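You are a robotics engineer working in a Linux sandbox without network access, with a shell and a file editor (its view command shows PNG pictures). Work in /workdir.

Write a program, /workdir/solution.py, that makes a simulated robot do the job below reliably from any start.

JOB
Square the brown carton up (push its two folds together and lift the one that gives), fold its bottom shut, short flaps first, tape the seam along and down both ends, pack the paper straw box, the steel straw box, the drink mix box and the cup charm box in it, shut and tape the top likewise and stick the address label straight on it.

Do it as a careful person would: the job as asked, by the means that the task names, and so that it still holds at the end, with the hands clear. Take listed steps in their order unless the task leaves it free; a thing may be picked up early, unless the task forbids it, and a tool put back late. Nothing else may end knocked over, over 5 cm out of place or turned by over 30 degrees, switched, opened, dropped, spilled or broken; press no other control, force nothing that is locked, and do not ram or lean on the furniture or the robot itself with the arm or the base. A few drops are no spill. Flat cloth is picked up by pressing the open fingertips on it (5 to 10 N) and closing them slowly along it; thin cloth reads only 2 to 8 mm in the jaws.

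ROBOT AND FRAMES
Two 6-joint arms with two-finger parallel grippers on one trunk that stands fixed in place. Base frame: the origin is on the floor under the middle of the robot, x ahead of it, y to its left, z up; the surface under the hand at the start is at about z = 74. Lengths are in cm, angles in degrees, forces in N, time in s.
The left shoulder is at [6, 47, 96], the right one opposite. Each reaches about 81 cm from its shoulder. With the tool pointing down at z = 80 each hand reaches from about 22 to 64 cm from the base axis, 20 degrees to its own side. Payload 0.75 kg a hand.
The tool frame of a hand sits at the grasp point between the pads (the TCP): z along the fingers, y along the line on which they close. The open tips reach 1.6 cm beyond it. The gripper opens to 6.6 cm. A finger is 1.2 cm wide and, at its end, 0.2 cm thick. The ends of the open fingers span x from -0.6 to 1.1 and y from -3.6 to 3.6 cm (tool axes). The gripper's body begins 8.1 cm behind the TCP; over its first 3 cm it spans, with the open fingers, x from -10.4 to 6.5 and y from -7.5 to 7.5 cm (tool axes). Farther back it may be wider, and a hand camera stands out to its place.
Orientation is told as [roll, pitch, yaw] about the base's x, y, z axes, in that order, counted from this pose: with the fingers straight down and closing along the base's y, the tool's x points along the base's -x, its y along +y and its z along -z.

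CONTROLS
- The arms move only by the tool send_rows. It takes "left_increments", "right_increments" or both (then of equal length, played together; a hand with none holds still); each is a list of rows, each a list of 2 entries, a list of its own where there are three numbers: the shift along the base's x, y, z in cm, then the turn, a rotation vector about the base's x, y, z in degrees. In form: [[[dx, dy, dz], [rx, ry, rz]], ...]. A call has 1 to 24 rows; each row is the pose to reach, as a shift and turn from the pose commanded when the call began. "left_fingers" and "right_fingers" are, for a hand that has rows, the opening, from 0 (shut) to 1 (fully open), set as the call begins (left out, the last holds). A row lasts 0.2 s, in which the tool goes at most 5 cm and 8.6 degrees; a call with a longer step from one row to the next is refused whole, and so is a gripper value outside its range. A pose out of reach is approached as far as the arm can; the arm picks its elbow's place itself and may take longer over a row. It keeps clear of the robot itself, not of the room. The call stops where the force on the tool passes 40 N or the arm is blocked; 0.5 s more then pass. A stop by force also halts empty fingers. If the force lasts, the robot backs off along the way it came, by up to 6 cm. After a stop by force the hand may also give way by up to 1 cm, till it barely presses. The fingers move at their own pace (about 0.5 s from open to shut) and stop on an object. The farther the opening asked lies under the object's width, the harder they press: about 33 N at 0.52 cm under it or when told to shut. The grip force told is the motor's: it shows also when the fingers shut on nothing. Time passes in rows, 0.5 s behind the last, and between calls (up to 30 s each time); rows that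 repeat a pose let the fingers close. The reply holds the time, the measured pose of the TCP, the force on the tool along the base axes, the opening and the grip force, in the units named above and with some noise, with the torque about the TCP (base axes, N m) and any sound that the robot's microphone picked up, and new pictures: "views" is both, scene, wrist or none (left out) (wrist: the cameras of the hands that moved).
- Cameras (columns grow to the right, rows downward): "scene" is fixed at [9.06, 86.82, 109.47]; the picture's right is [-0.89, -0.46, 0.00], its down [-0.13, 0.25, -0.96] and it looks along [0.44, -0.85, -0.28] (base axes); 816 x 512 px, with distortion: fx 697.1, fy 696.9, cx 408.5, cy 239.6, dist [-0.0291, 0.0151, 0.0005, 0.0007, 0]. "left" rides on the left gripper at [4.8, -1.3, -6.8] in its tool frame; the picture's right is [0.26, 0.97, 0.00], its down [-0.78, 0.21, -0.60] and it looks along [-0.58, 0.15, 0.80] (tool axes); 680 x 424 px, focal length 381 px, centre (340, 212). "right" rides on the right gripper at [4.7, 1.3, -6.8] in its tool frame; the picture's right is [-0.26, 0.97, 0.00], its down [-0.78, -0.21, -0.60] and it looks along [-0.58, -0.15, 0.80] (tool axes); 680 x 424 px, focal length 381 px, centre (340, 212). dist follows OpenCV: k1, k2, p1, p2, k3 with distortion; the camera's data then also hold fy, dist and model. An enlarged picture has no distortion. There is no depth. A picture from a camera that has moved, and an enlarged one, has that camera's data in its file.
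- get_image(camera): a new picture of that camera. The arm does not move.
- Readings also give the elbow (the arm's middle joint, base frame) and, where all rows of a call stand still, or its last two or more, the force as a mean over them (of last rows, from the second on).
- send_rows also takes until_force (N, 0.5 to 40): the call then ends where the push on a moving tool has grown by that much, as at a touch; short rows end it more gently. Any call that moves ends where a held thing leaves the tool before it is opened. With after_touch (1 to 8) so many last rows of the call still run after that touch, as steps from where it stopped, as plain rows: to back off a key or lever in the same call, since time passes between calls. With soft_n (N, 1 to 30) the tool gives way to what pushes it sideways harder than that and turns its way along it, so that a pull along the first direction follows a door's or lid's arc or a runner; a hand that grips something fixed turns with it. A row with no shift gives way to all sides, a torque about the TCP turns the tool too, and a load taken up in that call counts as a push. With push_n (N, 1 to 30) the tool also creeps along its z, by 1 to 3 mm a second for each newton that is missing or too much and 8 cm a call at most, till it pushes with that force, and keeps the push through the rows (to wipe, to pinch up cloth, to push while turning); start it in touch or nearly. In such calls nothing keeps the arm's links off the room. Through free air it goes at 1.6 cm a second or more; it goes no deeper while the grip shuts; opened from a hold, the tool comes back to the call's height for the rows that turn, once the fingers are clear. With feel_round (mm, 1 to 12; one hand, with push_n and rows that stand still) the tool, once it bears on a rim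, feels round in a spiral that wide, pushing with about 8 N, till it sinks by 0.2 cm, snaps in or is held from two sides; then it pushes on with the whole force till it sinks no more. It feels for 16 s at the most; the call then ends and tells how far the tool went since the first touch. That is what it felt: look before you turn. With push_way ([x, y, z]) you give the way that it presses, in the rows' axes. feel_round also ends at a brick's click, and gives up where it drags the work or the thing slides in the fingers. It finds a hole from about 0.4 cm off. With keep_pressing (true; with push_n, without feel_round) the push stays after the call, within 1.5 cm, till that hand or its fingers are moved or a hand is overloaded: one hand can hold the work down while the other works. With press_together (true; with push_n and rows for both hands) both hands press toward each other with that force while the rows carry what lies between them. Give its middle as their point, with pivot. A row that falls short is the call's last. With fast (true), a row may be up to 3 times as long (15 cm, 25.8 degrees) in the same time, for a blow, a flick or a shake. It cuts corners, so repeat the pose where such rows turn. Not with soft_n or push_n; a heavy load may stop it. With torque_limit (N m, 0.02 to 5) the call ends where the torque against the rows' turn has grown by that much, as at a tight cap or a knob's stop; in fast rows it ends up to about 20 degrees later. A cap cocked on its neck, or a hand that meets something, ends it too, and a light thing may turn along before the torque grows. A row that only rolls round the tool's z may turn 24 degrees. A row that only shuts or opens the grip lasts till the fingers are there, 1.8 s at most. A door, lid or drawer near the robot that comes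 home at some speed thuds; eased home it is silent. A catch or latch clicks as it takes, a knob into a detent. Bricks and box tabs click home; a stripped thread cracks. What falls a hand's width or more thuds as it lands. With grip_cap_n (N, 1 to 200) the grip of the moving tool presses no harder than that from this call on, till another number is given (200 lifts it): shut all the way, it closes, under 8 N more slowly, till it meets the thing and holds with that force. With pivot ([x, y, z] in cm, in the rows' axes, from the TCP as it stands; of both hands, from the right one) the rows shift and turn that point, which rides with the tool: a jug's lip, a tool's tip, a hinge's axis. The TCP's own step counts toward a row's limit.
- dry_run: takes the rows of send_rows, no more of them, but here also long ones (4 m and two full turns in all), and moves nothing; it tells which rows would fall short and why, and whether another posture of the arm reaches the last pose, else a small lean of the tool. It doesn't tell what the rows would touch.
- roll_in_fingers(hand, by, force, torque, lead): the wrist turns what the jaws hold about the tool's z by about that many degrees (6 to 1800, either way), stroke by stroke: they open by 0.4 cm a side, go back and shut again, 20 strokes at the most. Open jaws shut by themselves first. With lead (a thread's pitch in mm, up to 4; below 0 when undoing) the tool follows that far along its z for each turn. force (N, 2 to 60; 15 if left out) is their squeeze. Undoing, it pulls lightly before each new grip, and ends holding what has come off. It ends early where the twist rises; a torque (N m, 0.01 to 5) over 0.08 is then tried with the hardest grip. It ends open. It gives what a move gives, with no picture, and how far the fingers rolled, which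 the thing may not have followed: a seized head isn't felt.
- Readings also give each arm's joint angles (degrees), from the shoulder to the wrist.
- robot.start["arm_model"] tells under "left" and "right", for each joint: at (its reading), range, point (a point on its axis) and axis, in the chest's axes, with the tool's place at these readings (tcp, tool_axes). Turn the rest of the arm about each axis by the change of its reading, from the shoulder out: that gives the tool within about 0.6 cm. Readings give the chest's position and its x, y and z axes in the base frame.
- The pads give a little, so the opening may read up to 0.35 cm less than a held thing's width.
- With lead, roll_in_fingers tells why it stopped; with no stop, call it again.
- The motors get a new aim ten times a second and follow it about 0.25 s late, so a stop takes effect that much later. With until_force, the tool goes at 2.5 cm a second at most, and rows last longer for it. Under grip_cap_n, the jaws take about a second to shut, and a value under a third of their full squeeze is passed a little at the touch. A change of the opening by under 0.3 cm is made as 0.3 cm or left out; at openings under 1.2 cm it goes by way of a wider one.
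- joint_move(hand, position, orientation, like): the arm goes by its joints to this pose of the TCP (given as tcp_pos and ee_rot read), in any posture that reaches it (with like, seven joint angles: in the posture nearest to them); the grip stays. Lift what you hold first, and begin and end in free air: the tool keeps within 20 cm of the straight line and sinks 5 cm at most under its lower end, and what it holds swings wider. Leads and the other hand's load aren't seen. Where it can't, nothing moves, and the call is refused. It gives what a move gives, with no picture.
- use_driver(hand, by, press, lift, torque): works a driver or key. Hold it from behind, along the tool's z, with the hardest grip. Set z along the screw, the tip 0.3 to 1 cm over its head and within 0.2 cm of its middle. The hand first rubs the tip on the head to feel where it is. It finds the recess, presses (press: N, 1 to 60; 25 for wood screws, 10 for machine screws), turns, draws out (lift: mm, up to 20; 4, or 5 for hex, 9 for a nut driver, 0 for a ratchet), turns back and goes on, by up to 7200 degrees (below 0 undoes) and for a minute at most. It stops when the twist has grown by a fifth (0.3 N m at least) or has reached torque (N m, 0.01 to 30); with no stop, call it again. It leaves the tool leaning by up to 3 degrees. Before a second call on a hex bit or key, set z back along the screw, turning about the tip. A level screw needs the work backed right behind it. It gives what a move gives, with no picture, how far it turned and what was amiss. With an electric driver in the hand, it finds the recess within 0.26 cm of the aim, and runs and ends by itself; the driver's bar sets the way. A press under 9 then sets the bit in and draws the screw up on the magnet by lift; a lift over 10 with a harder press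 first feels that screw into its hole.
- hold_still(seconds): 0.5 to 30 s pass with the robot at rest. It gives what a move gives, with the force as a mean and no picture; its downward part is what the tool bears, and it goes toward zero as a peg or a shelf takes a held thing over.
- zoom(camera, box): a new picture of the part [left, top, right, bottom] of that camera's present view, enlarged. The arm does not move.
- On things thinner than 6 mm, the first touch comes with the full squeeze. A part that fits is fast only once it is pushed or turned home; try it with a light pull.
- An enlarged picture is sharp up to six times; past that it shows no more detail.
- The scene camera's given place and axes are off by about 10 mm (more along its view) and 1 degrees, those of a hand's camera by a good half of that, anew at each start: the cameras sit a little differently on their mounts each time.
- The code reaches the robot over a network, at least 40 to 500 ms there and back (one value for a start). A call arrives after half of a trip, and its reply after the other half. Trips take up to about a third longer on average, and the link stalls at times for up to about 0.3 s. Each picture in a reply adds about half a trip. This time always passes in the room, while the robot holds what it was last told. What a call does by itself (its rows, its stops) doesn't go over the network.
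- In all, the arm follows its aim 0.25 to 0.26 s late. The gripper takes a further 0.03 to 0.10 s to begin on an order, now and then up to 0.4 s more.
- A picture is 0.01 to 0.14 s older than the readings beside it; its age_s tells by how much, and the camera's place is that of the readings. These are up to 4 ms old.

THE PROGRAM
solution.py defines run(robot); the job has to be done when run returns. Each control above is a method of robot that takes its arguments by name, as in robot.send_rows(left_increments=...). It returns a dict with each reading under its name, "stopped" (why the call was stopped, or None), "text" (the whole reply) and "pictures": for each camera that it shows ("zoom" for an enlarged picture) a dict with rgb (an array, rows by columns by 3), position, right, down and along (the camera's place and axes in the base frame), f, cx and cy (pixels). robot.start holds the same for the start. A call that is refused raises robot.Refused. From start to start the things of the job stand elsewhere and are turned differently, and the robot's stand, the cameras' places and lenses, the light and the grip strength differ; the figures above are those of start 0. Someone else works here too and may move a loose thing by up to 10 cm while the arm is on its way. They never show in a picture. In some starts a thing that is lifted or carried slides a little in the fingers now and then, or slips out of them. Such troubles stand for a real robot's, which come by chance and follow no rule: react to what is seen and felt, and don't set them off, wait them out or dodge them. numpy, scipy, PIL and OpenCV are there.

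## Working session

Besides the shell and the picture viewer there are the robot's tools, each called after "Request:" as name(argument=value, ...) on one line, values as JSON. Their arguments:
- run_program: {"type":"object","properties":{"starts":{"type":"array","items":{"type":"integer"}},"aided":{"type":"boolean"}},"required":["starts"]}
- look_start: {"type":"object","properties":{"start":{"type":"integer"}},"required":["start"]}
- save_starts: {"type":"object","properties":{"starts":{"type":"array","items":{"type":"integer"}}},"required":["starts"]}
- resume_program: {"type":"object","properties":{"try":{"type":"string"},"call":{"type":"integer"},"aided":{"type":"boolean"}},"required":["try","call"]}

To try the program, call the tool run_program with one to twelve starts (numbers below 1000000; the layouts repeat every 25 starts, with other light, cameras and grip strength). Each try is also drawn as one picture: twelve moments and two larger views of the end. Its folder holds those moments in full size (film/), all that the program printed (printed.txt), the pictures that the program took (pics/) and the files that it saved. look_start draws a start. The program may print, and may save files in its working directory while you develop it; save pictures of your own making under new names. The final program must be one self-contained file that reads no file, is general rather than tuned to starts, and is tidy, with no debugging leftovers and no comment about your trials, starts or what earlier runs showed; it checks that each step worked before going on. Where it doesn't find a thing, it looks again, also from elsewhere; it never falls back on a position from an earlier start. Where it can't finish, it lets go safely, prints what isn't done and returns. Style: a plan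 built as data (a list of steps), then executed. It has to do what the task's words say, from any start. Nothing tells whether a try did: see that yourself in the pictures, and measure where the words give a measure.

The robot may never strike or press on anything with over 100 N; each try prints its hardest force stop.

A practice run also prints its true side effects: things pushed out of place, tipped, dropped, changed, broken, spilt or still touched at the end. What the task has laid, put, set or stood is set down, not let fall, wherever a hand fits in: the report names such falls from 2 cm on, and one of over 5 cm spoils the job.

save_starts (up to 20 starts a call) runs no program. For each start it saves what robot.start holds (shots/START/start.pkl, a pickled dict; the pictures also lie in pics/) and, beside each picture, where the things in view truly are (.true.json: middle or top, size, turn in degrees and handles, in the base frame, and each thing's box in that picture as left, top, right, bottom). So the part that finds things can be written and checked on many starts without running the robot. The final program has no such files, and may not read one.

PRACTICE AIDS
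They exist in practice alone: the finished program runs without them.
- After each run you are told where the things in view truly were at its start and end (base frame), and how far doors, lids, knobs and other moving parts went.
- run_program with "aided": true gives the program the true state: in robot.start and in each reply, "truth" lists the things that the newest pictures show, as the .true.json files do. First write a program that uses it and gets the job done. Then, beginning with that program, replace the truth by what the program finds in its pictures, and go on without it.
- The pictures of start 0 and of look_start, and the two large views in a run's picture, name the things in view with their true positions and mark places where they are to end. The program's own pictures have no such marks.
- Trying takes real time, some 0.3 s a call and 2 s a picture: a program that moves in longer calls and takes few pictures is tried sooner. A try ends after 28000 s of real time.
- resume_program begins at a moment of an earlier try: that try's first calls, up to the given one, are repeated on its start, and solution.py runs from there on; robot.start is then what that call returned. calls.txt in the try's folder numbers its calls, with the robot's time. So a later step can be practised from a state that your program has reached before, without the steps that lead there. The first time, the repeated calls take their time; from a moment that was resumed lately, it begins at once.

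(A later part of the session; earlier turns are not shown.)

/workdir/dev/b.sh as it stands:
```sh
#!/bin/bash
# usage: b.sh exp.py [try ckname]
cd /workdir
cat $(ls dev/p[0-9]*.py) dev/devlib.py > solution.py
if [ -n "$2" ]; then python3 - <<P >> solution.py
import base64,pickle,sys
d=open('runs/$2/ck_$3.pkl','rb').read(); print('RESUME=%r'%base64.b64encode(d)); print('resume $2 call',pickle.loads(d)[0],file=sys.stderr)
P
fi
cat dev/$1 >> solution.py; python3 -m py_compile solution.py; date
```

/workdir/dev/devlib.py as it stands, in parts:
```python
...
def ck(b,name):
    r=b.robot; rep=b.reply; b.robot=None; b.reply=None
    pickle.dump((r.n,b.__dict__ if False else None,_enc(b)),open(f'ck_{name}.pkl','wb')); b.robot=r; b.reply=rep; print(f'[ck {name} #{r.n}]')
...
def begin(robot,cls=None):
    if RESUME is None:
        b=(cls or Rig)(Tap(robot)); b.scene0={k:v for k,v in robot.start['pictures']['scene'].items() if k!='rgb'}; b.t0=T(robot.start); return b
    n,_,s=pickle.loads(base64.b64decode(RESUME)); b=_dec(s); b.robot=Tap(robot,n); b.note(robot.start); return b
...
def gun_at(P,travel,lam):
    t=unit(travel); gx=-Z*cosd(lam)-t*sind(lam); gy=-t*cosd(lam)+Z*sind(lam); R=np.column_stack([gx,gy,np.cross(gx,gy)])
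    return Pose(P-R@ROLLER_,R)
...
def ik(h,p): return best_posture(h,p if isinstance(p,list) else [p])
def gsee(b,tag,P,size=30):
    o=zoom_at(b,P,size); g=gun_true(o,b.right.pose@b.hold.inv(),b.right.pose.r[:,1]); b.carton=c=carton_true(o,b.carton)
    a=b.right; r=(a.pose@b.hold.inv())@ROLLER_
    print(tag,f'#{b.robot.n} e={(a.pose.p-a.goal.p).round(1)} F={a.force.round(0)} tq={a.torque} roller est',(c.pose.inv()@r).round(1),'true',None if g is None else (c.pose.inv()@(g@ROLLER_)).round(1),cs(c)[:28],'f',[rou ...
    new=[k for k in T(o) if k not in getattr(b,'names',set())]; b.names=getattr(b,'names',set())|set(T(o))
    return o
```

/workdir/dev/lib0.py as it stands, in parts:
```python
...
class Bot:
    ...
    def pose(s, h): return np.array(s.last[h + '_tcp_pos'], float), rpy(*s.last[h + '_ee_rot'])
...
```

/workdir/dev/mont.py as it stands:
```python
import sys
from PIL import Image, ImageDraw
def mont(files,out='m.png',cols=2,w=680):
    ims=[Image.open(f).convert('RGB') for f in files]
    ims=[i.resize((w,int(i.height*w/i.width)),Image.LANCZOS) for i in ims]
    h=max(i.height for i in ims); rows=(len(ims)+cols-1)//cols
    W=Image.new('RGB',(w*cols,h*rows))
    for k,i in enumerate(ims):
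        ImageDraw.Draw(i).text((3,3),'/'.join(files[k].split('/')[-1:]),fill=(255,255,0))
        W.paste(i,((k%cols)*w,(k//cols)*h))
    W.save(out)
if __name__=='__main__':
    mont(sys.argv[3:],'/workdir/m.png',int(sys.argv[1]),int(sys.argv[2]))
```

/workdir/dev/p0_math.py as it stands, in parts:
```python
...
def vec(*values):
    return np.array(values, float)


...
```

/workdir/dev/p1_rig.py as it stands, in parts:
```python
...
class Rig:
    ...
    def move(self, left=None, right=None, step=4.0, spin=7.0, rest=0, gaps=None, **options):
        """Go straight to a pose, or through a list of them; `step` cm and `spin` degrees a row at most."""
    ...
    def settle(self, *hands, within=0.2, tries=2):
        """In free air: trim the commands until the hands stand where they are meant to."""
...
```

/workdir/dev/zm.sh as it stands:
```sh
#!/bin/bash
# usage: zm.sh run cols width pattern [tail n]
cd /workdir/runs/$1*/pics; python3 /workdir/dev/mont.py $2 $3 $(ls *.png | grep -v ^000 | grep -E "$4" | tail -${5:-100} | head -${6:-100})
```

View /workdir/runs/039_start0/pics/168_zoom.png

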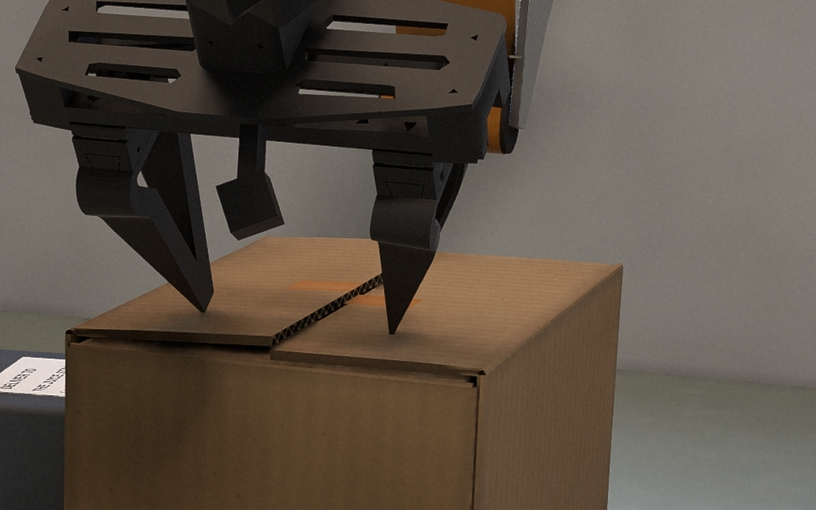

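View /workdir/runs/039_start0/pics/166_zoom.png

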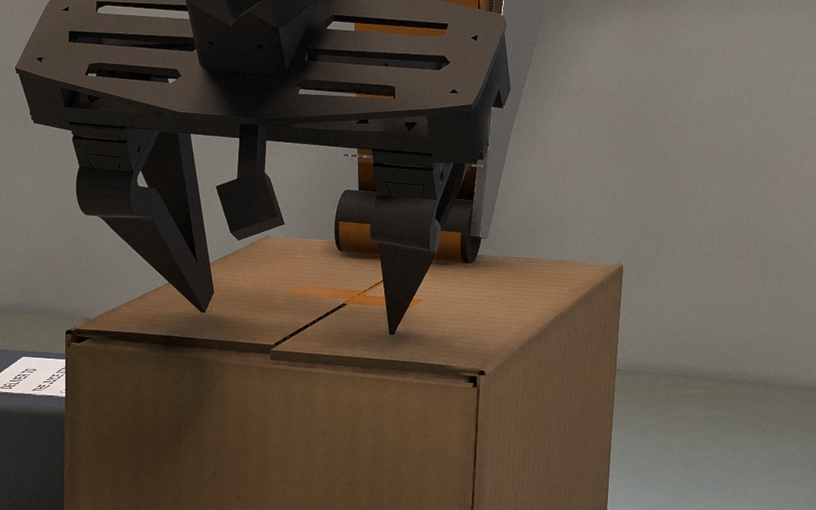

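View /workdir/runs/039_start0/pics/141_zoom.png

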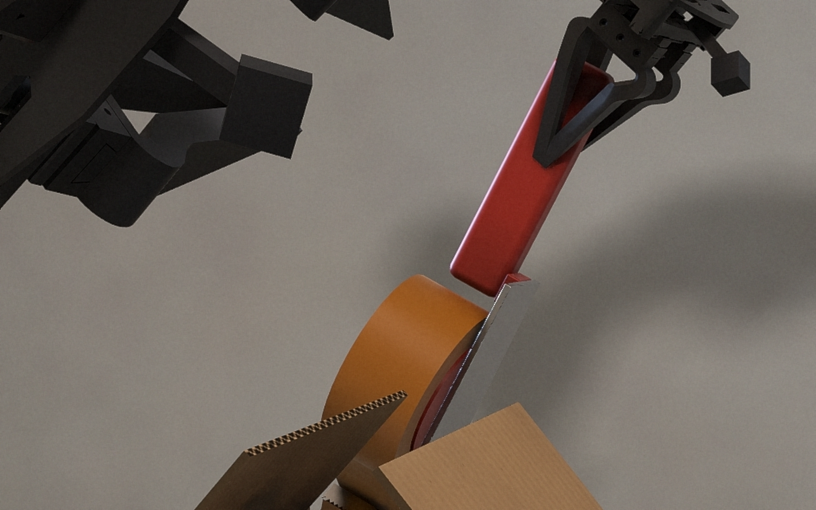

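```bash
cd /workdir; cat > dev/e19.py <<'E'
def run(robot):
    b=begin(robot); c=b.carton; ex,ey,_=c.pose.r.T
    def G(x,z,lam,y=0): return gun_at(c.pose@vec(x,y,-z),-ex,lam)@b.hold
    W=10.86+1.25; TOP=4.98+1.25
    look=c.pose@vec(-3,0,-6)
    o=gsee(b,'start',look,22)
    print([ (t['name'],{k:v for k,v in t.items() if k not in('name','box')}) for t in o['truth'] if 'carton' not in t['name']])
    for d in (-1,0.5,1.2,2,3):
        b.move(right=G(-9,TOP+d,45),step=.5,rest=1); o=gsee(b,d,look,22)
    print([t['name'] for t in o['truth']])
    b.move(left=b.left.goal+vec(0,3,8),step=1,rest=3); o=gsee(b,'left up',look,26)
    b.robot.get_image(camera='left')
    print([t['name'] for t in o['truth']])
E
dev/b.sh e19.py 039_start0 laid
```

```text
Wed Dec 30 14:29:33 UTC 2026resume 039_start0 call 129
```

Request:
resume_program(try="039_start0", call=129, aided=true)

```text
start 0: the program ran to its end; ended at 239 s after 14 calls; force stops 0; side effects: parcel gun is still touched; picture: runs/040_start0/film.png
truly, at the start (base frame, cm): brown carton middle [49.2, 4.8, 74.2], turned -95.0 degrees; paper straw box middle [52.5, 44.5, 76.0], turned -4.0 degrees; brown carton inside top [45.0, 5.1, 81.3], turned -95.0 degrees; steel straw box middle [52.0, 37.3, 75.6], turned -4.0 degrees; drink mix box middle [56.7, 29.6, 76.2], turned -4.0 degrees; cup charm box middle [46.3, 30.3, 75.9], turned -4.0 degrees; address label middle [59.3, -26.8, 81.5], turned -80.0 degrees; brown carton back bottom flap middle [39.7, -8.4, 75.1], turned to 0.0 degrees (shut 90.0, open 0.0); brown carton right bottom flap middle [39.8, -12.0, 74.4], turned to -0.0 degrees (shut 90.0, open 0.0); brown carton front bottom flap middle [40.8, 5.5, 74.2], turned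 to 0.0 degrees (shut 90.0, open 0.0); brown carton left bottom flap middle [41.5, 9.0, 74.8], turned to 0.0 degrees (shut 90.0, open 0.0); white goods tray middle [52.0, 37.2, 74.6], turned -94.0 degrees; brown carton back wall middle [48.0, -9.1, 75.1], turned to 178.0 degrees (shut 90.0, open 0.0); brown carton left wall middle [49.5, 8.3, 74.8], turned to 2.0 degrees (shut 90.0, open 0.0); brown carton back top flap middle [56.4, -9.9, 75.1], turned to 0.0 degrees (shut 90.0, open 0.0); brown carton front top flap middle [57.5, 4.1, 74.2], turned to 0.0 degrees (shut 90.0, open 0.0)
truly, at the end (base frame, cm): brown carton middle [32.6, -3.7, 85.9], turned -88.0 degrees; paper straw box middle [52.5, 44.5, 76.0], turned -4.0 degrees; brown carton inside top [39.8, -3.5, 90.1], turned -88.0 degrees; steel straw box middle [52.0, 37.3, 75.6], turned -4.0 degrees; drink mix box middle [56.7, 29.6, 76.2], turned -4.0 degrees; cup charm box middle [46.3, 30.3, 75.9], turned -4.0 degrees; address label middle [59.3, -26.8, 81.5], turned -80.0 degrees; brown carton left bottom flap middle [39.4, 3.3, 90.4], turned to 88.7 degrees (shut 90.0, open 0.0); brown carton front bottom flap middle [35.5, -3.6, 92.9], turned to 53.1 degrees (shut 90.0, open 0.0); brown carton back bottom flap middle [44.1, -4.0, 92.8], turned to 53.7 degrees (shut 90.0, open 0.0); brown carton left wall middle [39.5, 6.9, 85.9], turned to 87.3 degrees (shut 90.0, open 0.0); red tape gun middle [40.9, -21.2, 109.4], turned 91.0 degrees; brown carton back wall middle [47.0, -3.8, 85.9], turned to 92.7 degrees (shut 90.0, open 0.0); brown carton right bottom flap middle [40.2, -10.9, 90.4], turned to 88.7 degrees (shut 90.0, open 0.0); brown carton left top flap middle [39.5, 6.9, 77.9], turned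 to -0.0 degrees (shut 90.0, open 0.0); brown carton right wall middle [40.2, -14.5, 85.9], turned to 87.3 degrees (shut 90.0, open 0.0)
truly, parts that move: brown carton back bottom flap turns from 90 (shut) to 0 (open) degrees: 0 at the start, 0 to 90.3 on the way, 53.7 at the end; brown carton right bottom flap turns from 90 (shut) to 0 (open) degrees: -0 at the start, -0 to 90 on the way, 88.7 at the end; brown carton front bottom flap turns from 90 (shut) to 0 (open) degrees: 0 at the start, 0 to 90.3 on the way, 53.1 at the end; brown carton left bottom flap turns from 90 (shut) to 0 (open) degrees: 0 at the start, 0 to 90 on the way, 88.7 at the end; brown carton back wall turns from 90 (shut) to 0 (open) degrees: 178 at the start, 92.7 to 178 on the way, 92.7 at the end; brown carton left wall turns from 90 (shut) to 0 (open) degrees: 2 at the start, 2 to 87.3 on the way, 87.3 at the end; brown carton back top flap turns from 90 (shut) to 0 (open) degrees: 0 at the start, 0 to 1.8 on the way, 1.8 at the end; brown carton front top flap turns from 90 (shut) to 0 (open) degrees: 0 at the start, 0 to 0.9 on the way, 0.7 at the end
el straw box', {'centre': [52.0, 37.3, 75.6], 'size': [16.0, 4.0, 2.4], 'yaw': -4.0, 'tilt': 0, 'foot_top_z': [74.4, 76.8]}), ('drink mix box', {'centre': [56.7, 29.6, 76.2], 'size': [7.0, 4.5, 3.6], 'yaw': -4.0, 'tilt': 0, 'foot_top_z': [74.4, 78.0]}), ('cup charm box', {'centre': [46.3, 30.3, 75.9], 'size': [6.0, 4.5, 3.0], 'yaw': -4.0, 'tilt': 0, 'foot_top_z': [74.4, 77.4]}), ('address label', {'centre': [59.3, -26.8, 81.5], 'size': [7.6, 11.4, 0.0], 'yaw': -80.0, 'tilt': 0, 'foot_top_z': [81.5, 81.6]}), ('red tape gun', {'centre': [41.1, -20.8, 105.3], 'size': [30.7, 12.5, 5.8], 'yaw': 91.0, 'tilt': 89, 'foot_top_z': [90.3, 120.3],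 'handles': [[41.2, -28.9, 110.3]]})]
-1 #132 e=[-0.1 -0.1  0.7] F=[ 2.  1. -7.] tq=[-0.26  0.02  0.14] roller est [-8.9  0.2 -6. ] true [-8.5  0.7 -6.4] p=[40.3 -5.7 85.9] ex=[-0.04 f [90, 88, 1, 2]
   >> #133 heard: snap
0.5 #134 e=[-0.  -0.1  0.4] F=[ -1.  -0. -10.] tq=[-0.34 -0.22 -0.04] roller est [-9.1  0.2 -7.1] true [-9.   0.5 -7.3] p=[40.3 -5.7 85.9] ex=[-0.04 f [90, 88, 1, 2]
1.2 #136 e=[-0.  -0.1  0.5] F=[ -1.   0. -11.] tq=[-0.38 -0.19  0.02] roller est [-9.   0.2 -8. ] true [-8.9  0.5 -8.2] p=[40.3 -5.7 85.9] ex=[-0.04 f [90, 88, 1, 2]
2 #138 e=[-0.  -0.1  0.5] F=[-3. -2. -9.] tq=[-0.36 -0.19 -0.05] roller est [-9.1  0.3 -8.8] true [-9.   0.5 -9. ] p=[40.3 -5.7 85.9] ex=[-0.04 f [90, 88, 1, 2]
3 #140 e=[-0.1 -0.1  0.6] F=[ -6.   0. -10.] tq=[-0.33 -0.19 -0.03] roller est [-9.1  0.2 -9.9] true [ -8.9   0.4 -10.1] p=[40.3 -5.7 85.9] ex=[-0.04 f [90, 88, 1, 2]
['brown carton', 'paper straw box', 'brown carton inside', 'steel straw box', 'drink mix box', 'cup charm box', 'address label', 'brown carton left bottom flap', 'brown carton left wall', 'brown carton front bottom flap', 'brown carton back bottom flap', 'brown carton back wall', 'red tape gun', 'brown carton right bottom flap', 'brown carton left top flap', 'brown carton back top flap']
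   >> #141 heard: rip
left up #142 e=[-0.1 -0.1  0.7] F=[-6. -1. -9.] tq=[-0.39 -0.18  0.02] roller est [-11.    0.8 -10. ] true [-10.9   0.9 -10. ] p=[39.8 -3.8 85.9] ex=[-0.03 f [53, 54, 1, 2]
['brown carton', 'paper straw box', 'brown carton inside', 'steel straw box', 'drink mix box', 'cup charm box', 'address label', 'brown carton left bottom flap', 'brown carton front bottom flap', 'brown carton back bottom flap', 'brown carton left wall', 'red tape gun', 'brown carton back wall', 'brown carton right bottom flap', 'brown carton left top flap', 'brown carton right wall']
```

```bash
cd /workdir; ls runs/040_start0/pics; dev/zm.sh 040 3 600 "zoom|left"
```

```text
167_zoom.json
167_zoom.png
168_zoom.json
168_zoom.png
170_zoom.json
170_zoom.png
172_zoom.json
172_zoom.png
175_zoom.json
175_zoom.png
177_zoom.json
177_zoom.png
179_zoom.json
179_zoom.png
181_zoom.json
181_zoom.png
182_left.json
182_left.png
```

View /workdir/m.png

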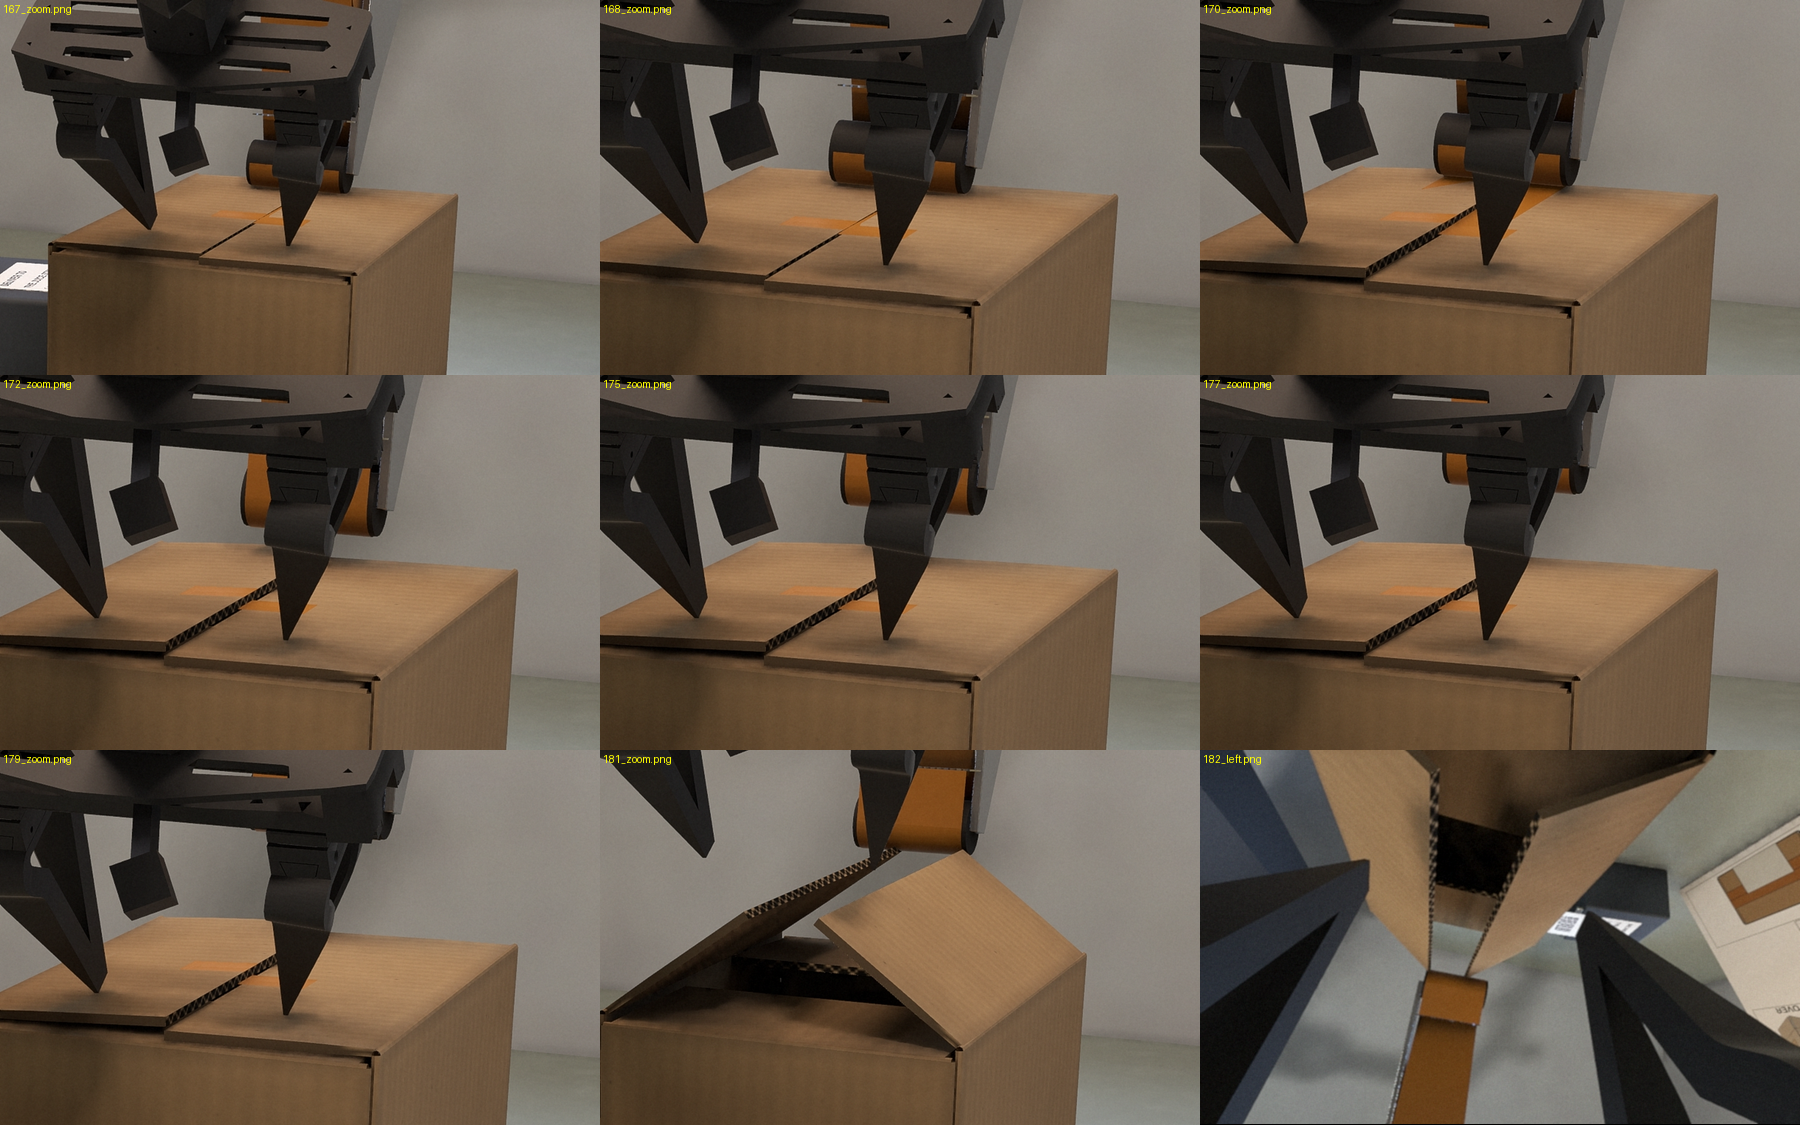

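```bash
cd /workdir; cat > dev/e19.py <<'E'
def run(robot):
    b=begin(robot); c=b.carton; ex,ey,_=c.pose.r.T
    def G(x,z,lam,y=0): return gun_at(c.pose@vec(x,y,-z),-ex,lam)@b.hold
    W=10.86+1.25; TOP=4.98+1.25
    look=c.pose@vec(-3,0,-6)
    b.move(right=G(0,TOP,45),step=1,rest=1)
    for x,d in ((0,-2.5),(-3,-2.5),(-3,-3.5),(-6,-3.5),(-6,-4.5),(-9,-4.5)):
        b.move(right=G(x,TOP+d,45,-.4),step=.5,rest=2); o=gsee(b,(x,d),look,22)
    for d in (-1,1):
        b.move(right=G(-9,TOP+d,45),step=.5,rest=1); o=gsee(b,d,look,22)
    b.move(left=b.left.goal+vec(0,3,8),step=1,rest=3); o=gsee(b,'left up',look,26)
E
dev/b.sh e19.py 039_start0 near
```

```text
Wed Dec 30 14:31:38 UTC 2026resume 039_start0 call 119
```

Request:
resume_program(try="039_start0", call=119, aided=true)

```text
start 0: the program ran to its end; ended at 241 s after 19 calls; force stops 0; side effects: parcel gun is still touched; picture: runs/041_start0/film.png
truly, at the start (base frame, cm): brown carton middle [49.2, 4.8, 74.2], turned -95.0 degrees; paper straw box middle [52.5, 44.5, 76.0], turned -4.0 degrees; brown carton inside top [45.0, 5.1, 81.3], turned -95.0 degrees; steel straw box middle [52.0, 37.3, 75.6], turned -4.0 degrees; drink mix box middle [56.7, 29.6, 76.2], turned -4.0 degrees; cup charm box middle [46.3, 30.3, 75.9], turned -4.0 degrees; address label middle [59.3, -26.8, 81.5], turned -80.0 degrees; brown carton back bottom flap middle [39.7, -8.4, 75.1], turned to 0.0 degrees (shut 90.0, open 0.0); brown carton right bottom flap middle [39.8, -12.0, 74.4], turned to -0.0 degrees (shut 90.0, open 0.0); brown carton front bottom flap middle [40.8, 5.5, 74.2], turned to 0.0 degrees (shut 90.0, open 0.0); brown carton left bottom flap middle [41.5, 9.0,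 74.8], turned to 0.0 degrees (shut 90.0, open 0.0); white goods tray middle [52.0, 37.2, 74.6], turned -94.0 degrees; brown carton back wall middle [48.0, -9.1, 75.1], turned to 178.0 degrees (shut 90.0, open 0.0); brown carton left wall middle [49.5, 8.3, 74.8], turned to 2.0 degrees (shut 90.0, open 0.0); brown carton back top flap middle [56.4, -9.9, 75.1], turned to 0.0 degrees (shut 90.0, open 0.0); brown carton front top flap middle [57.5, 4.1, 74.2], turned to 0.0 degrees (shut 90.0, open 0.0)
truly, at the end (base frame, cm): brown carton middle [32.9, -4.9, 85.9], turned -88.0 degrees; paper straw box middle [52.5, 44.5, 76.0], turned -4.0 degrees; brown carton inside top [40.1, -4.6, 90.1], turned -88.0 degrees; steel straw box middle [52.0, 37.3, 75.6], turned -4.0 degrees; drink mix box middle [56.7, 29.6, 76.2], turned -4.0 degrees; cup charm box middle [46.3, 30.3, 75.9], turned -4.0 degrees; address label middle [59.3, -26.8, 81.5], turned -80.0 degrees; brown carton left bottom flap middle [39.6, 2.2, 90.3], turned to 90.0 degrees (shut 90.0, open 0.0); brown carton left wall middle [39.6, 5.7, 85.9], turned to 87.3 degrees (shut 90.0, open 0.0); brown carton front bottom flap middle [36.5, -4.8, 90.7], turned to 90.3 degrees (shut 90.0, open 0.0); brown carton back bottom flap middle [43.7, -5.1, 90.7], turned to 90.2 degrees (shut 90.0, open 0.0); red tape gun middle [40.8, -21.2, 107.6], turned 91.0 degrees; brown carton back wall middle [47.3, -5.0, 85.9], turned to 92.7 degrees (shut 90.0, open 0.0); brown carton right bottom flap middle [40.5, -12.0, 90.3], turned to 90.0 degrees (shut 90.0, open 0.0); brown carton left top flap middle [39.6, 5.7, 77.9], turned to 0.0 degrees (shut 90.0, open 0.0); brown carton right wall middle [40.5, -15.6, 85.9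], turned to 87.3 degrees (shut 90.0, open 0.0)
truly, parts that move: brown carton back bottom flap turns from 90 (shut) to 0 (open) degrees: 0 at the start, 0 to 90.2 on the way, 90.2 at the end; brown carton right bottom flap turns from 90 (shut) to 0 (open) degrees: -0 at the start, -0 to 90 on the way, 90 at the end; brown carton front bottom flap turns from 90 (shut) to 0 (open) degrees: 0 at the start, 0 to 90.4 on the way, 90.3 at the end; brown carton left bottom flap turns from 90 (shut) to 0 (open) degrees: 0 at the start, 0 to 90 on the way, 90 at the end; brown carton back wall turns from 90 (shut) to 0 (open) degrees: 178 at the start, 92.7 to 178 on the way, 92.7 at the end; brown carton left wall turns from 90 (shut) to 0 (open) degrees: 2 at the start, 2 to 87.3 on the way, 87.3 at the end; brown carton back top flap turns from 90 (shut) to 0 (open) degrees: 0 at the start, 0 to 1.8 on the way, 1.8 at the end; brown carton front top flap turns from 90 (shut) to 0 (open) degrees: 0 at the start, 0 to 0.9 on the way, 0.8 at the end
   >> #121 heard: rip
(0, -2.5) #122 e=[0.1 0.2 1.4] F=[8. 2. 5.] tq=[ 0.41  0.17 -0.03] roller est [ 0.8  0.3 -5.7] true [ 1.2  0.5 -6.1] p=[40.3 -5.7 85.9] ex=[-0.04 f [90, 90, 1, 2]
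   >> #123 heard: rip
(-3, -2.5) #124 e=[-0.1  0.4  1.3] F=[8. 4. 3.] tq=[ 0.38  0.1  -0.14] roller est [-2.  -0.3 -5.5] true [-1.3  0.1 -6.2] p=[40.3 -5.7 85.9] ex=[-0.04 f [90, 90, 1, 2]
(-3, -3.5) #126 e=[0.1 0.3 1.7] F=[2. 1. 6.] tq=[ 0.75  0.08 -0.1 ] roller est [-1.9  0.4 -5.1] true [-1.   0.3 -6.1] p=[40.3 -5.7 85.9] ex=[-0.04 f [90, 90, 1, 2]
   >> #127 heard: rip
(-6, -3.5) #128 e=[-0.2  0.5  1.4] F=[8. 3. 4.] tq=[ 0.63  0.06 -0.17] roller est [-4.7 -0.1 -4.8] true [-3.4  0.2 -6.2] p=[40.3 -5.7 85.9] ex=[-0.04 f [90, 90, 1, 2]
   >> #129 heard: rip
(-6, -4.5) #130 e=[0.1 0.3 1.6] F=[0. 0. 7.] tq=[0.76 0.31 0.1 ] roller est [-4.9  0.4 -4.1] true [-3.   0.6 -6.1] p=[40.3 -5.7 85.9] ex=[-0.04 f [90, 90, 1, 2]
   >> #131 heard: rip
(-9, -4.5) #132 e=[-0.2  0.4  1.5] F=[7. 3. 4.] tq=[ 0.71  0.08 -0.2 ] roller est [-7.8 -0.1 -3.9] true [-5.6  0.6 -6.2] p=[40.3 -5.7 85.9] ex=[-0.04 f [90, 90, 1, 2]
-1 #134 e=[-0.2 -0.1  0.9] F=[ -7.   0. -10.] tq=[-0.35 -0.17 -0.01] roller est [-9.   0.2 -6.2] true [-8.8  0.3 -6.4] p=[40.3 -5.7 85.9] ex=[-0.04 f [90, 90, 1, 2]
1 #136 e=[-0.3 -0.1  0.8] F=[-6.  0. -9.] tq=[-0.38 -0.19 -0.01] roller est [-9.   0.  -8.2] true [-8.9  0.1 -8.3] p=[40.3 -5.7 85.9] ex=[-0.04 f [90, 90, 1, 2]
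left up #138 e=[-0.2 -0.1  0.9] F=[-4.  0. -9.] tq=[-0.38 -0.15 -0.01] roller est [-9.8  0.4 -8.2] true [-9.8  0.5 -8.2] p=[40.1 -4.9 85.9] ex=[-0.04 f [90, 90, 1, 2]
```

```bash
cd /workdir; dev/zm.sh 041 3 600 "zoom|left" 9
```

```text
(no output)
```

View /workdir/m.png

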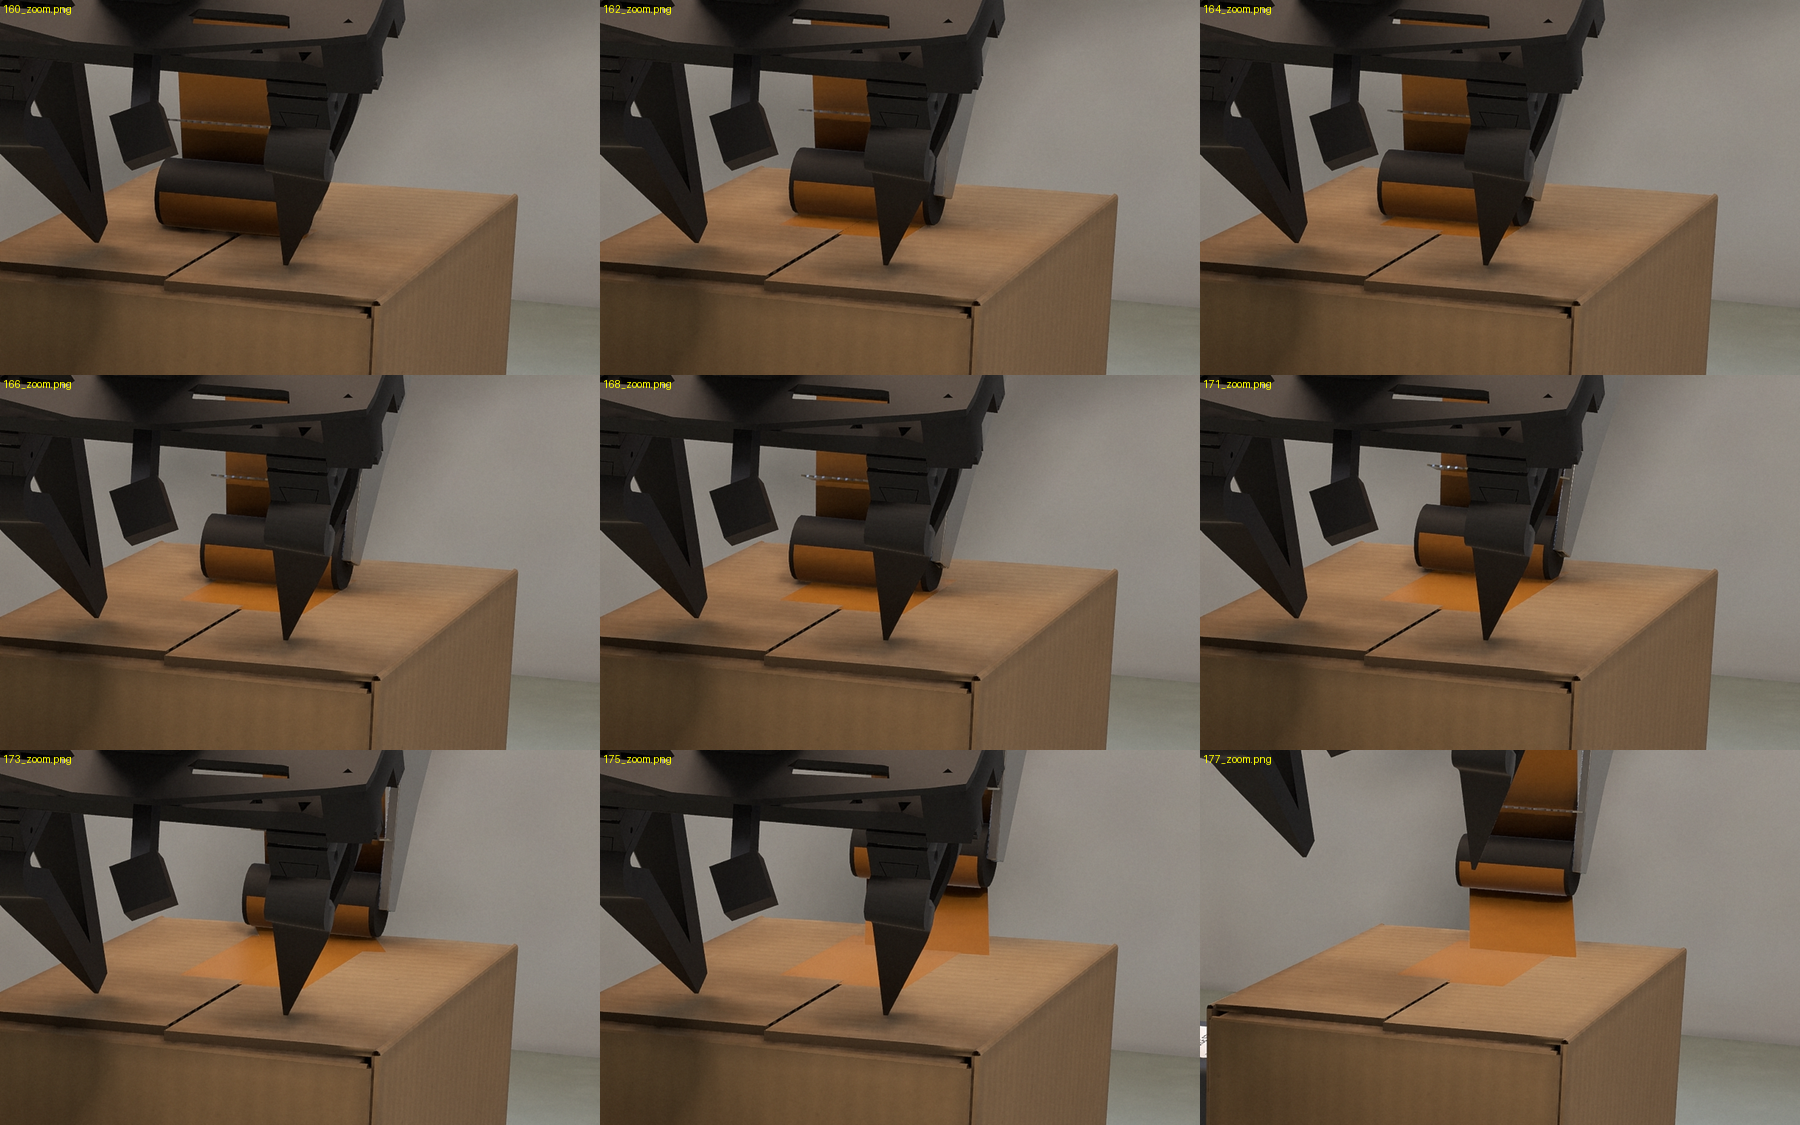

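```bash
cd /workdir
cat > dev/e19.py <<'E'
def run(robot):
    b=begin(robot); c=b.carton; ex,ey,_=c.pose.r.T
    def G(x,z,lam,y=0): return gun_at(c.pose@vec(x,y,-z),-ex,lam)@b.hold
    W=10.86+1.25; TOP=4.98+1.25
    look=c.pose@vec(-3,0,-6)
    print(ik('right',G(-1,TOP,30)))
    b.move(right=G(-1,TOP+2,30),step=1,spin=4,rest=1); b.settle('right'); gsee(b,'above',look,22)
    for x,d in ((-1,-1),(-1,-2),(-7,-2)):
        b.move(right=G(x,TOP+d,30,-.4),step=.5,rest=2); o=gsee(b,(x,d),look,22)
    ck(b,'tacked')
    b.move(right=G(-7,TOP+1.5,30,-.4),step=.5,rest=1); o=gsee(b,'up',look,22)
    for x in range(-8,-16,-1):
        b.move(right=G(x,TOP+1.5,30,-.4),step=.5,rest=1); print(x)
        if 'snap' in b.reply['text']: break
    o=gsee(b,'cut',look,26)
E
dev/b.sh e19.py 039_start0 near
```

```text
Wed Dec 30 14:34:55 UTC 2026resume 039_start0 call 119
```

Request:
resume_program(try="039_start0", call=119, aided=true)

```text
start 0: the program ran to its end; ended at 244 s after 21 calls; force stops 0; side effects: parcel front bottom is still touched; parcel gun is still touched; picture: runs/042_start0/film.png
truly, at the start (base frame, cm): brown carton middle [49.2, 4.8, 74.2], turned -95.0 degrees; paper straw box middle [52.5, 44.5, 76.0], turned -4.0 degrees; brown carton inside top [45.0, 5.1, 81.3], turned -95.0 degrees; steel straw box middle [52.0, 37.3, 75.6], turned -4.0 degrees; drink mix box middle [56.7, 29.6, 76.2], turned -4.0 degrees; cup charm box middle [46.3, 30.3, 75.9], turned -4.0 degrees; address label middle [59.3, -26.8, 81.5], turned -80.0 degrees; brown carton back bottom flap middle [39.7, -8.4, 75.1], turned to 0.0 degrees (shut 90.0, open 0.0); brown carton right bottom flap middle [39.8, -12.0, 74.4], turned to -0.0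 degrees (shut 90.0, open 0.0); brown carton front bottom flap middle [40.8, 5.5, 74.2], turned to 0.0 degrees (shut 90.0, open 0.0); brown carton left bottom flap middle [41.5, 9.0, 74.8], turned to 0.0 degrees (shut 90.0, open 0.0); white goods tray middle [52.0, 37.2, 74.6], turned -94.0 degrees; brown carton back wall middle [48.0, -9.1, 75.1], turned to 178.0 degrees (shut 90.0, open 0.0); brown carton left wall middle [49.5, 8.3, 74.8], turned to 2.0 degrees (shut 90.0, open 0.0); brown carton back top flap middle [56.4, -9.9, 75.1], turned to 0.0 degrees (shut 90.0, open 0.0); brown carton front top flap middle [57.5, 4.1, 74.2], turned to 0.0 degrees (shut 90.0, open 0.0)
truly, at the end (base frame, cm): brown carton middle [33.1, -5.7, 85.9], turned -87.0 degrees; paper straw box middle [52.5, 44.5, 76.0], turned -4.0 degrees; brown carton inside top [40.3, -5.3, 90.1], turned -87.0 degrees; steel straw box middle [52.0, 37.3, 75.6], turned -4.0 degrees; drink mix box middle [56.7, 29.6, 76.2], turned -4.0 degrees; cup charm box middle [46.3, 30.3, 75.9], turned -4.0 degrees; address label middle [59.3, -26.8, 81.5], turned -80.0 degrees; brown carton left bottom flap middle [39.9, 1.4, 90.3], turned to 90.0 degrees (shut 90.0, open 0.0); brown carton left wall middle [39.9, 5.0, 85.9], turned to 87.3 degrees (shut 90.0, open 0.0); brown carton front bottom flap middle [36.7, -5.5, 90.7], turned to 90.3 degrees (shut 90.0, open 0.0); brown carton back bottom flap middle [43.9, -5.8, 90.7], turned to 90.1 degrees (shut 90.0, open 0.0); brown carton back wall middle [47.5, -5.7, 85.9], turned to 92.7 degrees (shut 90.0, open 0.0); red tape gun middle [40.0, -23.2, 108.5], turned 93.0 degrees; brown carton right bottom flap middle [40.8, -12.8, 90.3], turned to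 90.0 degrees (shut 90.0, open 0.0); brown carton left top flap middle [39.9, 5.0, 77.9], turned to 0.0 degrees (shut 90.0, open 0.0); brown carton back top flap middle [47.4, -5.7, 77.5], turned to 1.9 degrees (shut 90.0, open 0.0)
truly, parts that move: brown carton back bottom flap turns from 90 (shut) to 0 (open) degrees: 0 at the start, 0 to 90.3 on the way, 90.1 at the end; brown carton right bottom flap turns from 90 (shut) to 0 (open) degrees: -0 at the start, -0 to 90 on the way, 90 at the end; brown carton front bottom flap turns from 90 (shut) to 0 (open) degrees: 0 at the start, 0 to 90.4 on the way, 90.3 at the end; brown carton left bottom flap turns from 90 (shut) to 0 (open) degrees: 0 at the start, 0 to 90 on the way, 90 at the end; brown carton back wall turns from 90 (shut) to 0 (open) degrees: 178 at the start, 92.7 to 178 on the way, 92.7 at the end; brown carton left wall turns from 90 (shut) to 0 (open) degrees: 2 at the start, 2 to 87.3 on the way, 87.3 at the end; brown carton back top flap turns from 90 (shut) to 0 (open) degrees: 0 at the start, 0 to 1.9 on the way, 1.9 at the end; brown carton front top flap turns from 90 (shut) to 0 (open) degrees: 0 at the start, 0 to 0.7 on the way, 0.7 at the end
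(array([35.13,  0.74, 77.6 , 15.39, 72.83, 34.42]), 25.0)
above #123 e=[ 0.2 -0.  -0.1] F=[8. 5. 4.] tq=[-0.7   0.08 -0.17] roller est [-1.1  0.1 -8.1] true [-1.4 -0.7 -7.8] p=[40.3 -5.7 85.9] ex=[-0.04 f [90, 87, 1, 1]
   >> #124 heard: rip
(-1, -1) #125 e=[-0.3  0.2  1. ] F=[8. 5. 7.] tq=[-0.12  0.23 -0.06] roller est [-0.3 -0.4 -6.5] true [-0.5 -1.  -6.2] p=[40.3 -5.7 85.9] ex=[-0.04 f [90, 90, 1, 2]
(-1, -2) #127 e=[-0.4  0.   1.9] F=[ 5.  2. 10.] tq=[-0.22  0.4  -0.1 ] roller est [-0.2 -0.2 -6.5] true [-0.4 -0.9 -6.2] p=[40.3 -5.7 85.9] ex=[-0.04 f [90, 90, 1, 2]
   >> #128 heard: rip
(-7, -2) #129 e=[-0.6  0.6  1.3] F=[7. 6. 6.] tq=[ 0.51 -0.01 -0.17] roller est [-5.5 -0.7 -6. ] true [-4.9 -0.9 -6.1] p=[40.3 -5.7 85.9] ex=[-0.04 f [90, 90, 1, 2]
[ck tacked #129]
up #131 e=[-0.2  0.1 -0.1] F=[ -9.  -4. -12.] tq=[-0.25 -0.16  0.09] roller est [-6.8 -0.8 -7.7] true [-6.7 -1.1 -7.5] p=[40.3 -5.7 85.9] ex=[-0.04 f [90, 90, 1, 2]
-8
-9
-10
-11
-12
-13
-14
-15
cut #140 e=[-0.2  0.1  0.2] F=[9. 3. 2.] tq=[-0.46 -0.14 -0.21] roller est [-14.7  -0.8  -8. ] true [-14.4  -0.9  -8. ] p=[40.3 -5.7 85.9] ex=[-0.04 f [90, 90, 1, 2]
```

```bash
cd /workdir; dev/zm.sh 042 3 500 "zoom|left" 6
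```

```text
(no output)
```

View /workdir/m.png

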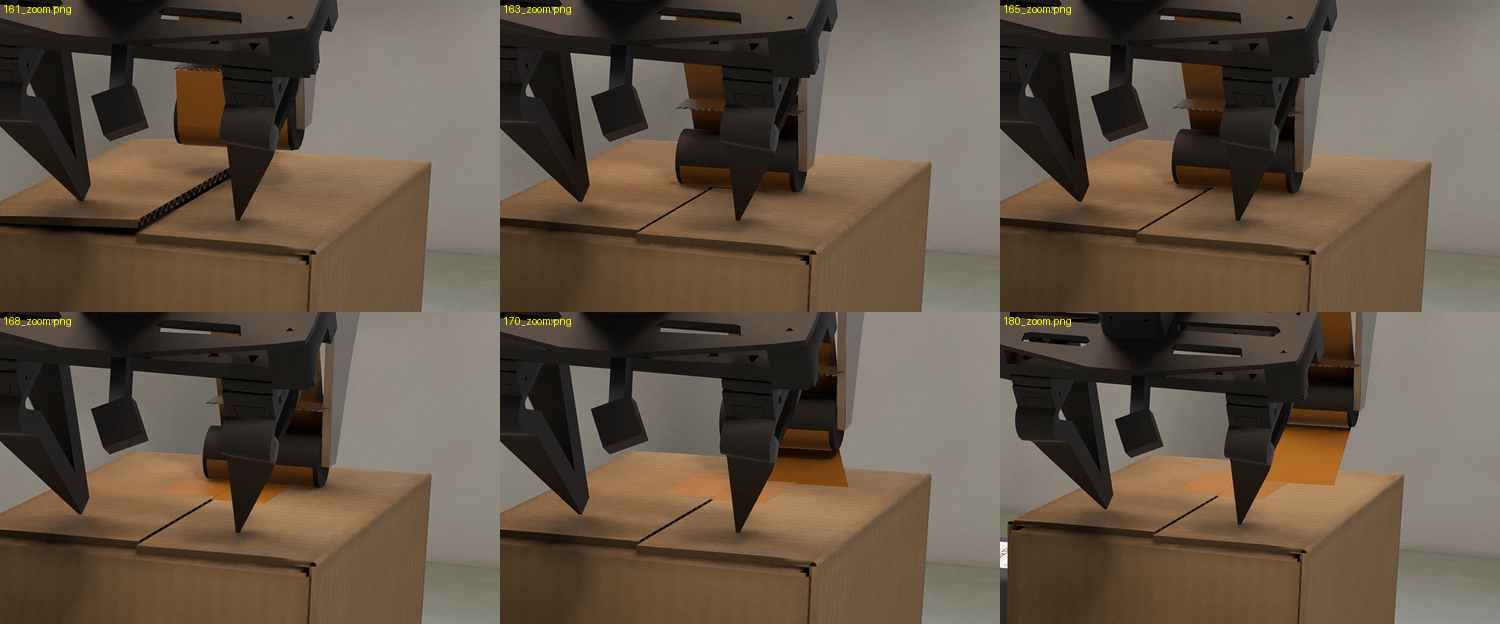

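```bash
cd /workdir; cat > dev/e19.py <<'E'
def run(robot):
    b=begin(robot); c=b.carton; ex,ey,_=c.pose.r.T
    def G(x,z,lam,y=0): return gun_at(c.pose@vec(x,y,-z),-ex,lam)@b.hold
    W=10.86+1.25; TOP=4.98+1.25
    look=c.pose@vec(-5,0,-7)
    b.move(left=b.left.goal+vec(-2,22,10),step=2,rest=1)
    b.move(right=G(-10,TOP+.7,30,-.4),step=.5,rest=1); o=gsee(b,'up',look,22)
    for lam in range(20,-41,-10):
        g=G(-10,TOP+.7,lam,-.4); print(lam,ik('right',g))
        b.move(right=g,step=1.5,spin=3,rest=1)
        if 'snap' in b.reply['text']: break
        if lam%20==0: gsee(b,lam,look,22)
    o=gsee(b,'cut',look,26)
E
dev/b.sh e19.py 042_start0 tacked
```

```text
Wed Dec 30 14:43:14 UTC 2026resume 042_start0 call 129
```

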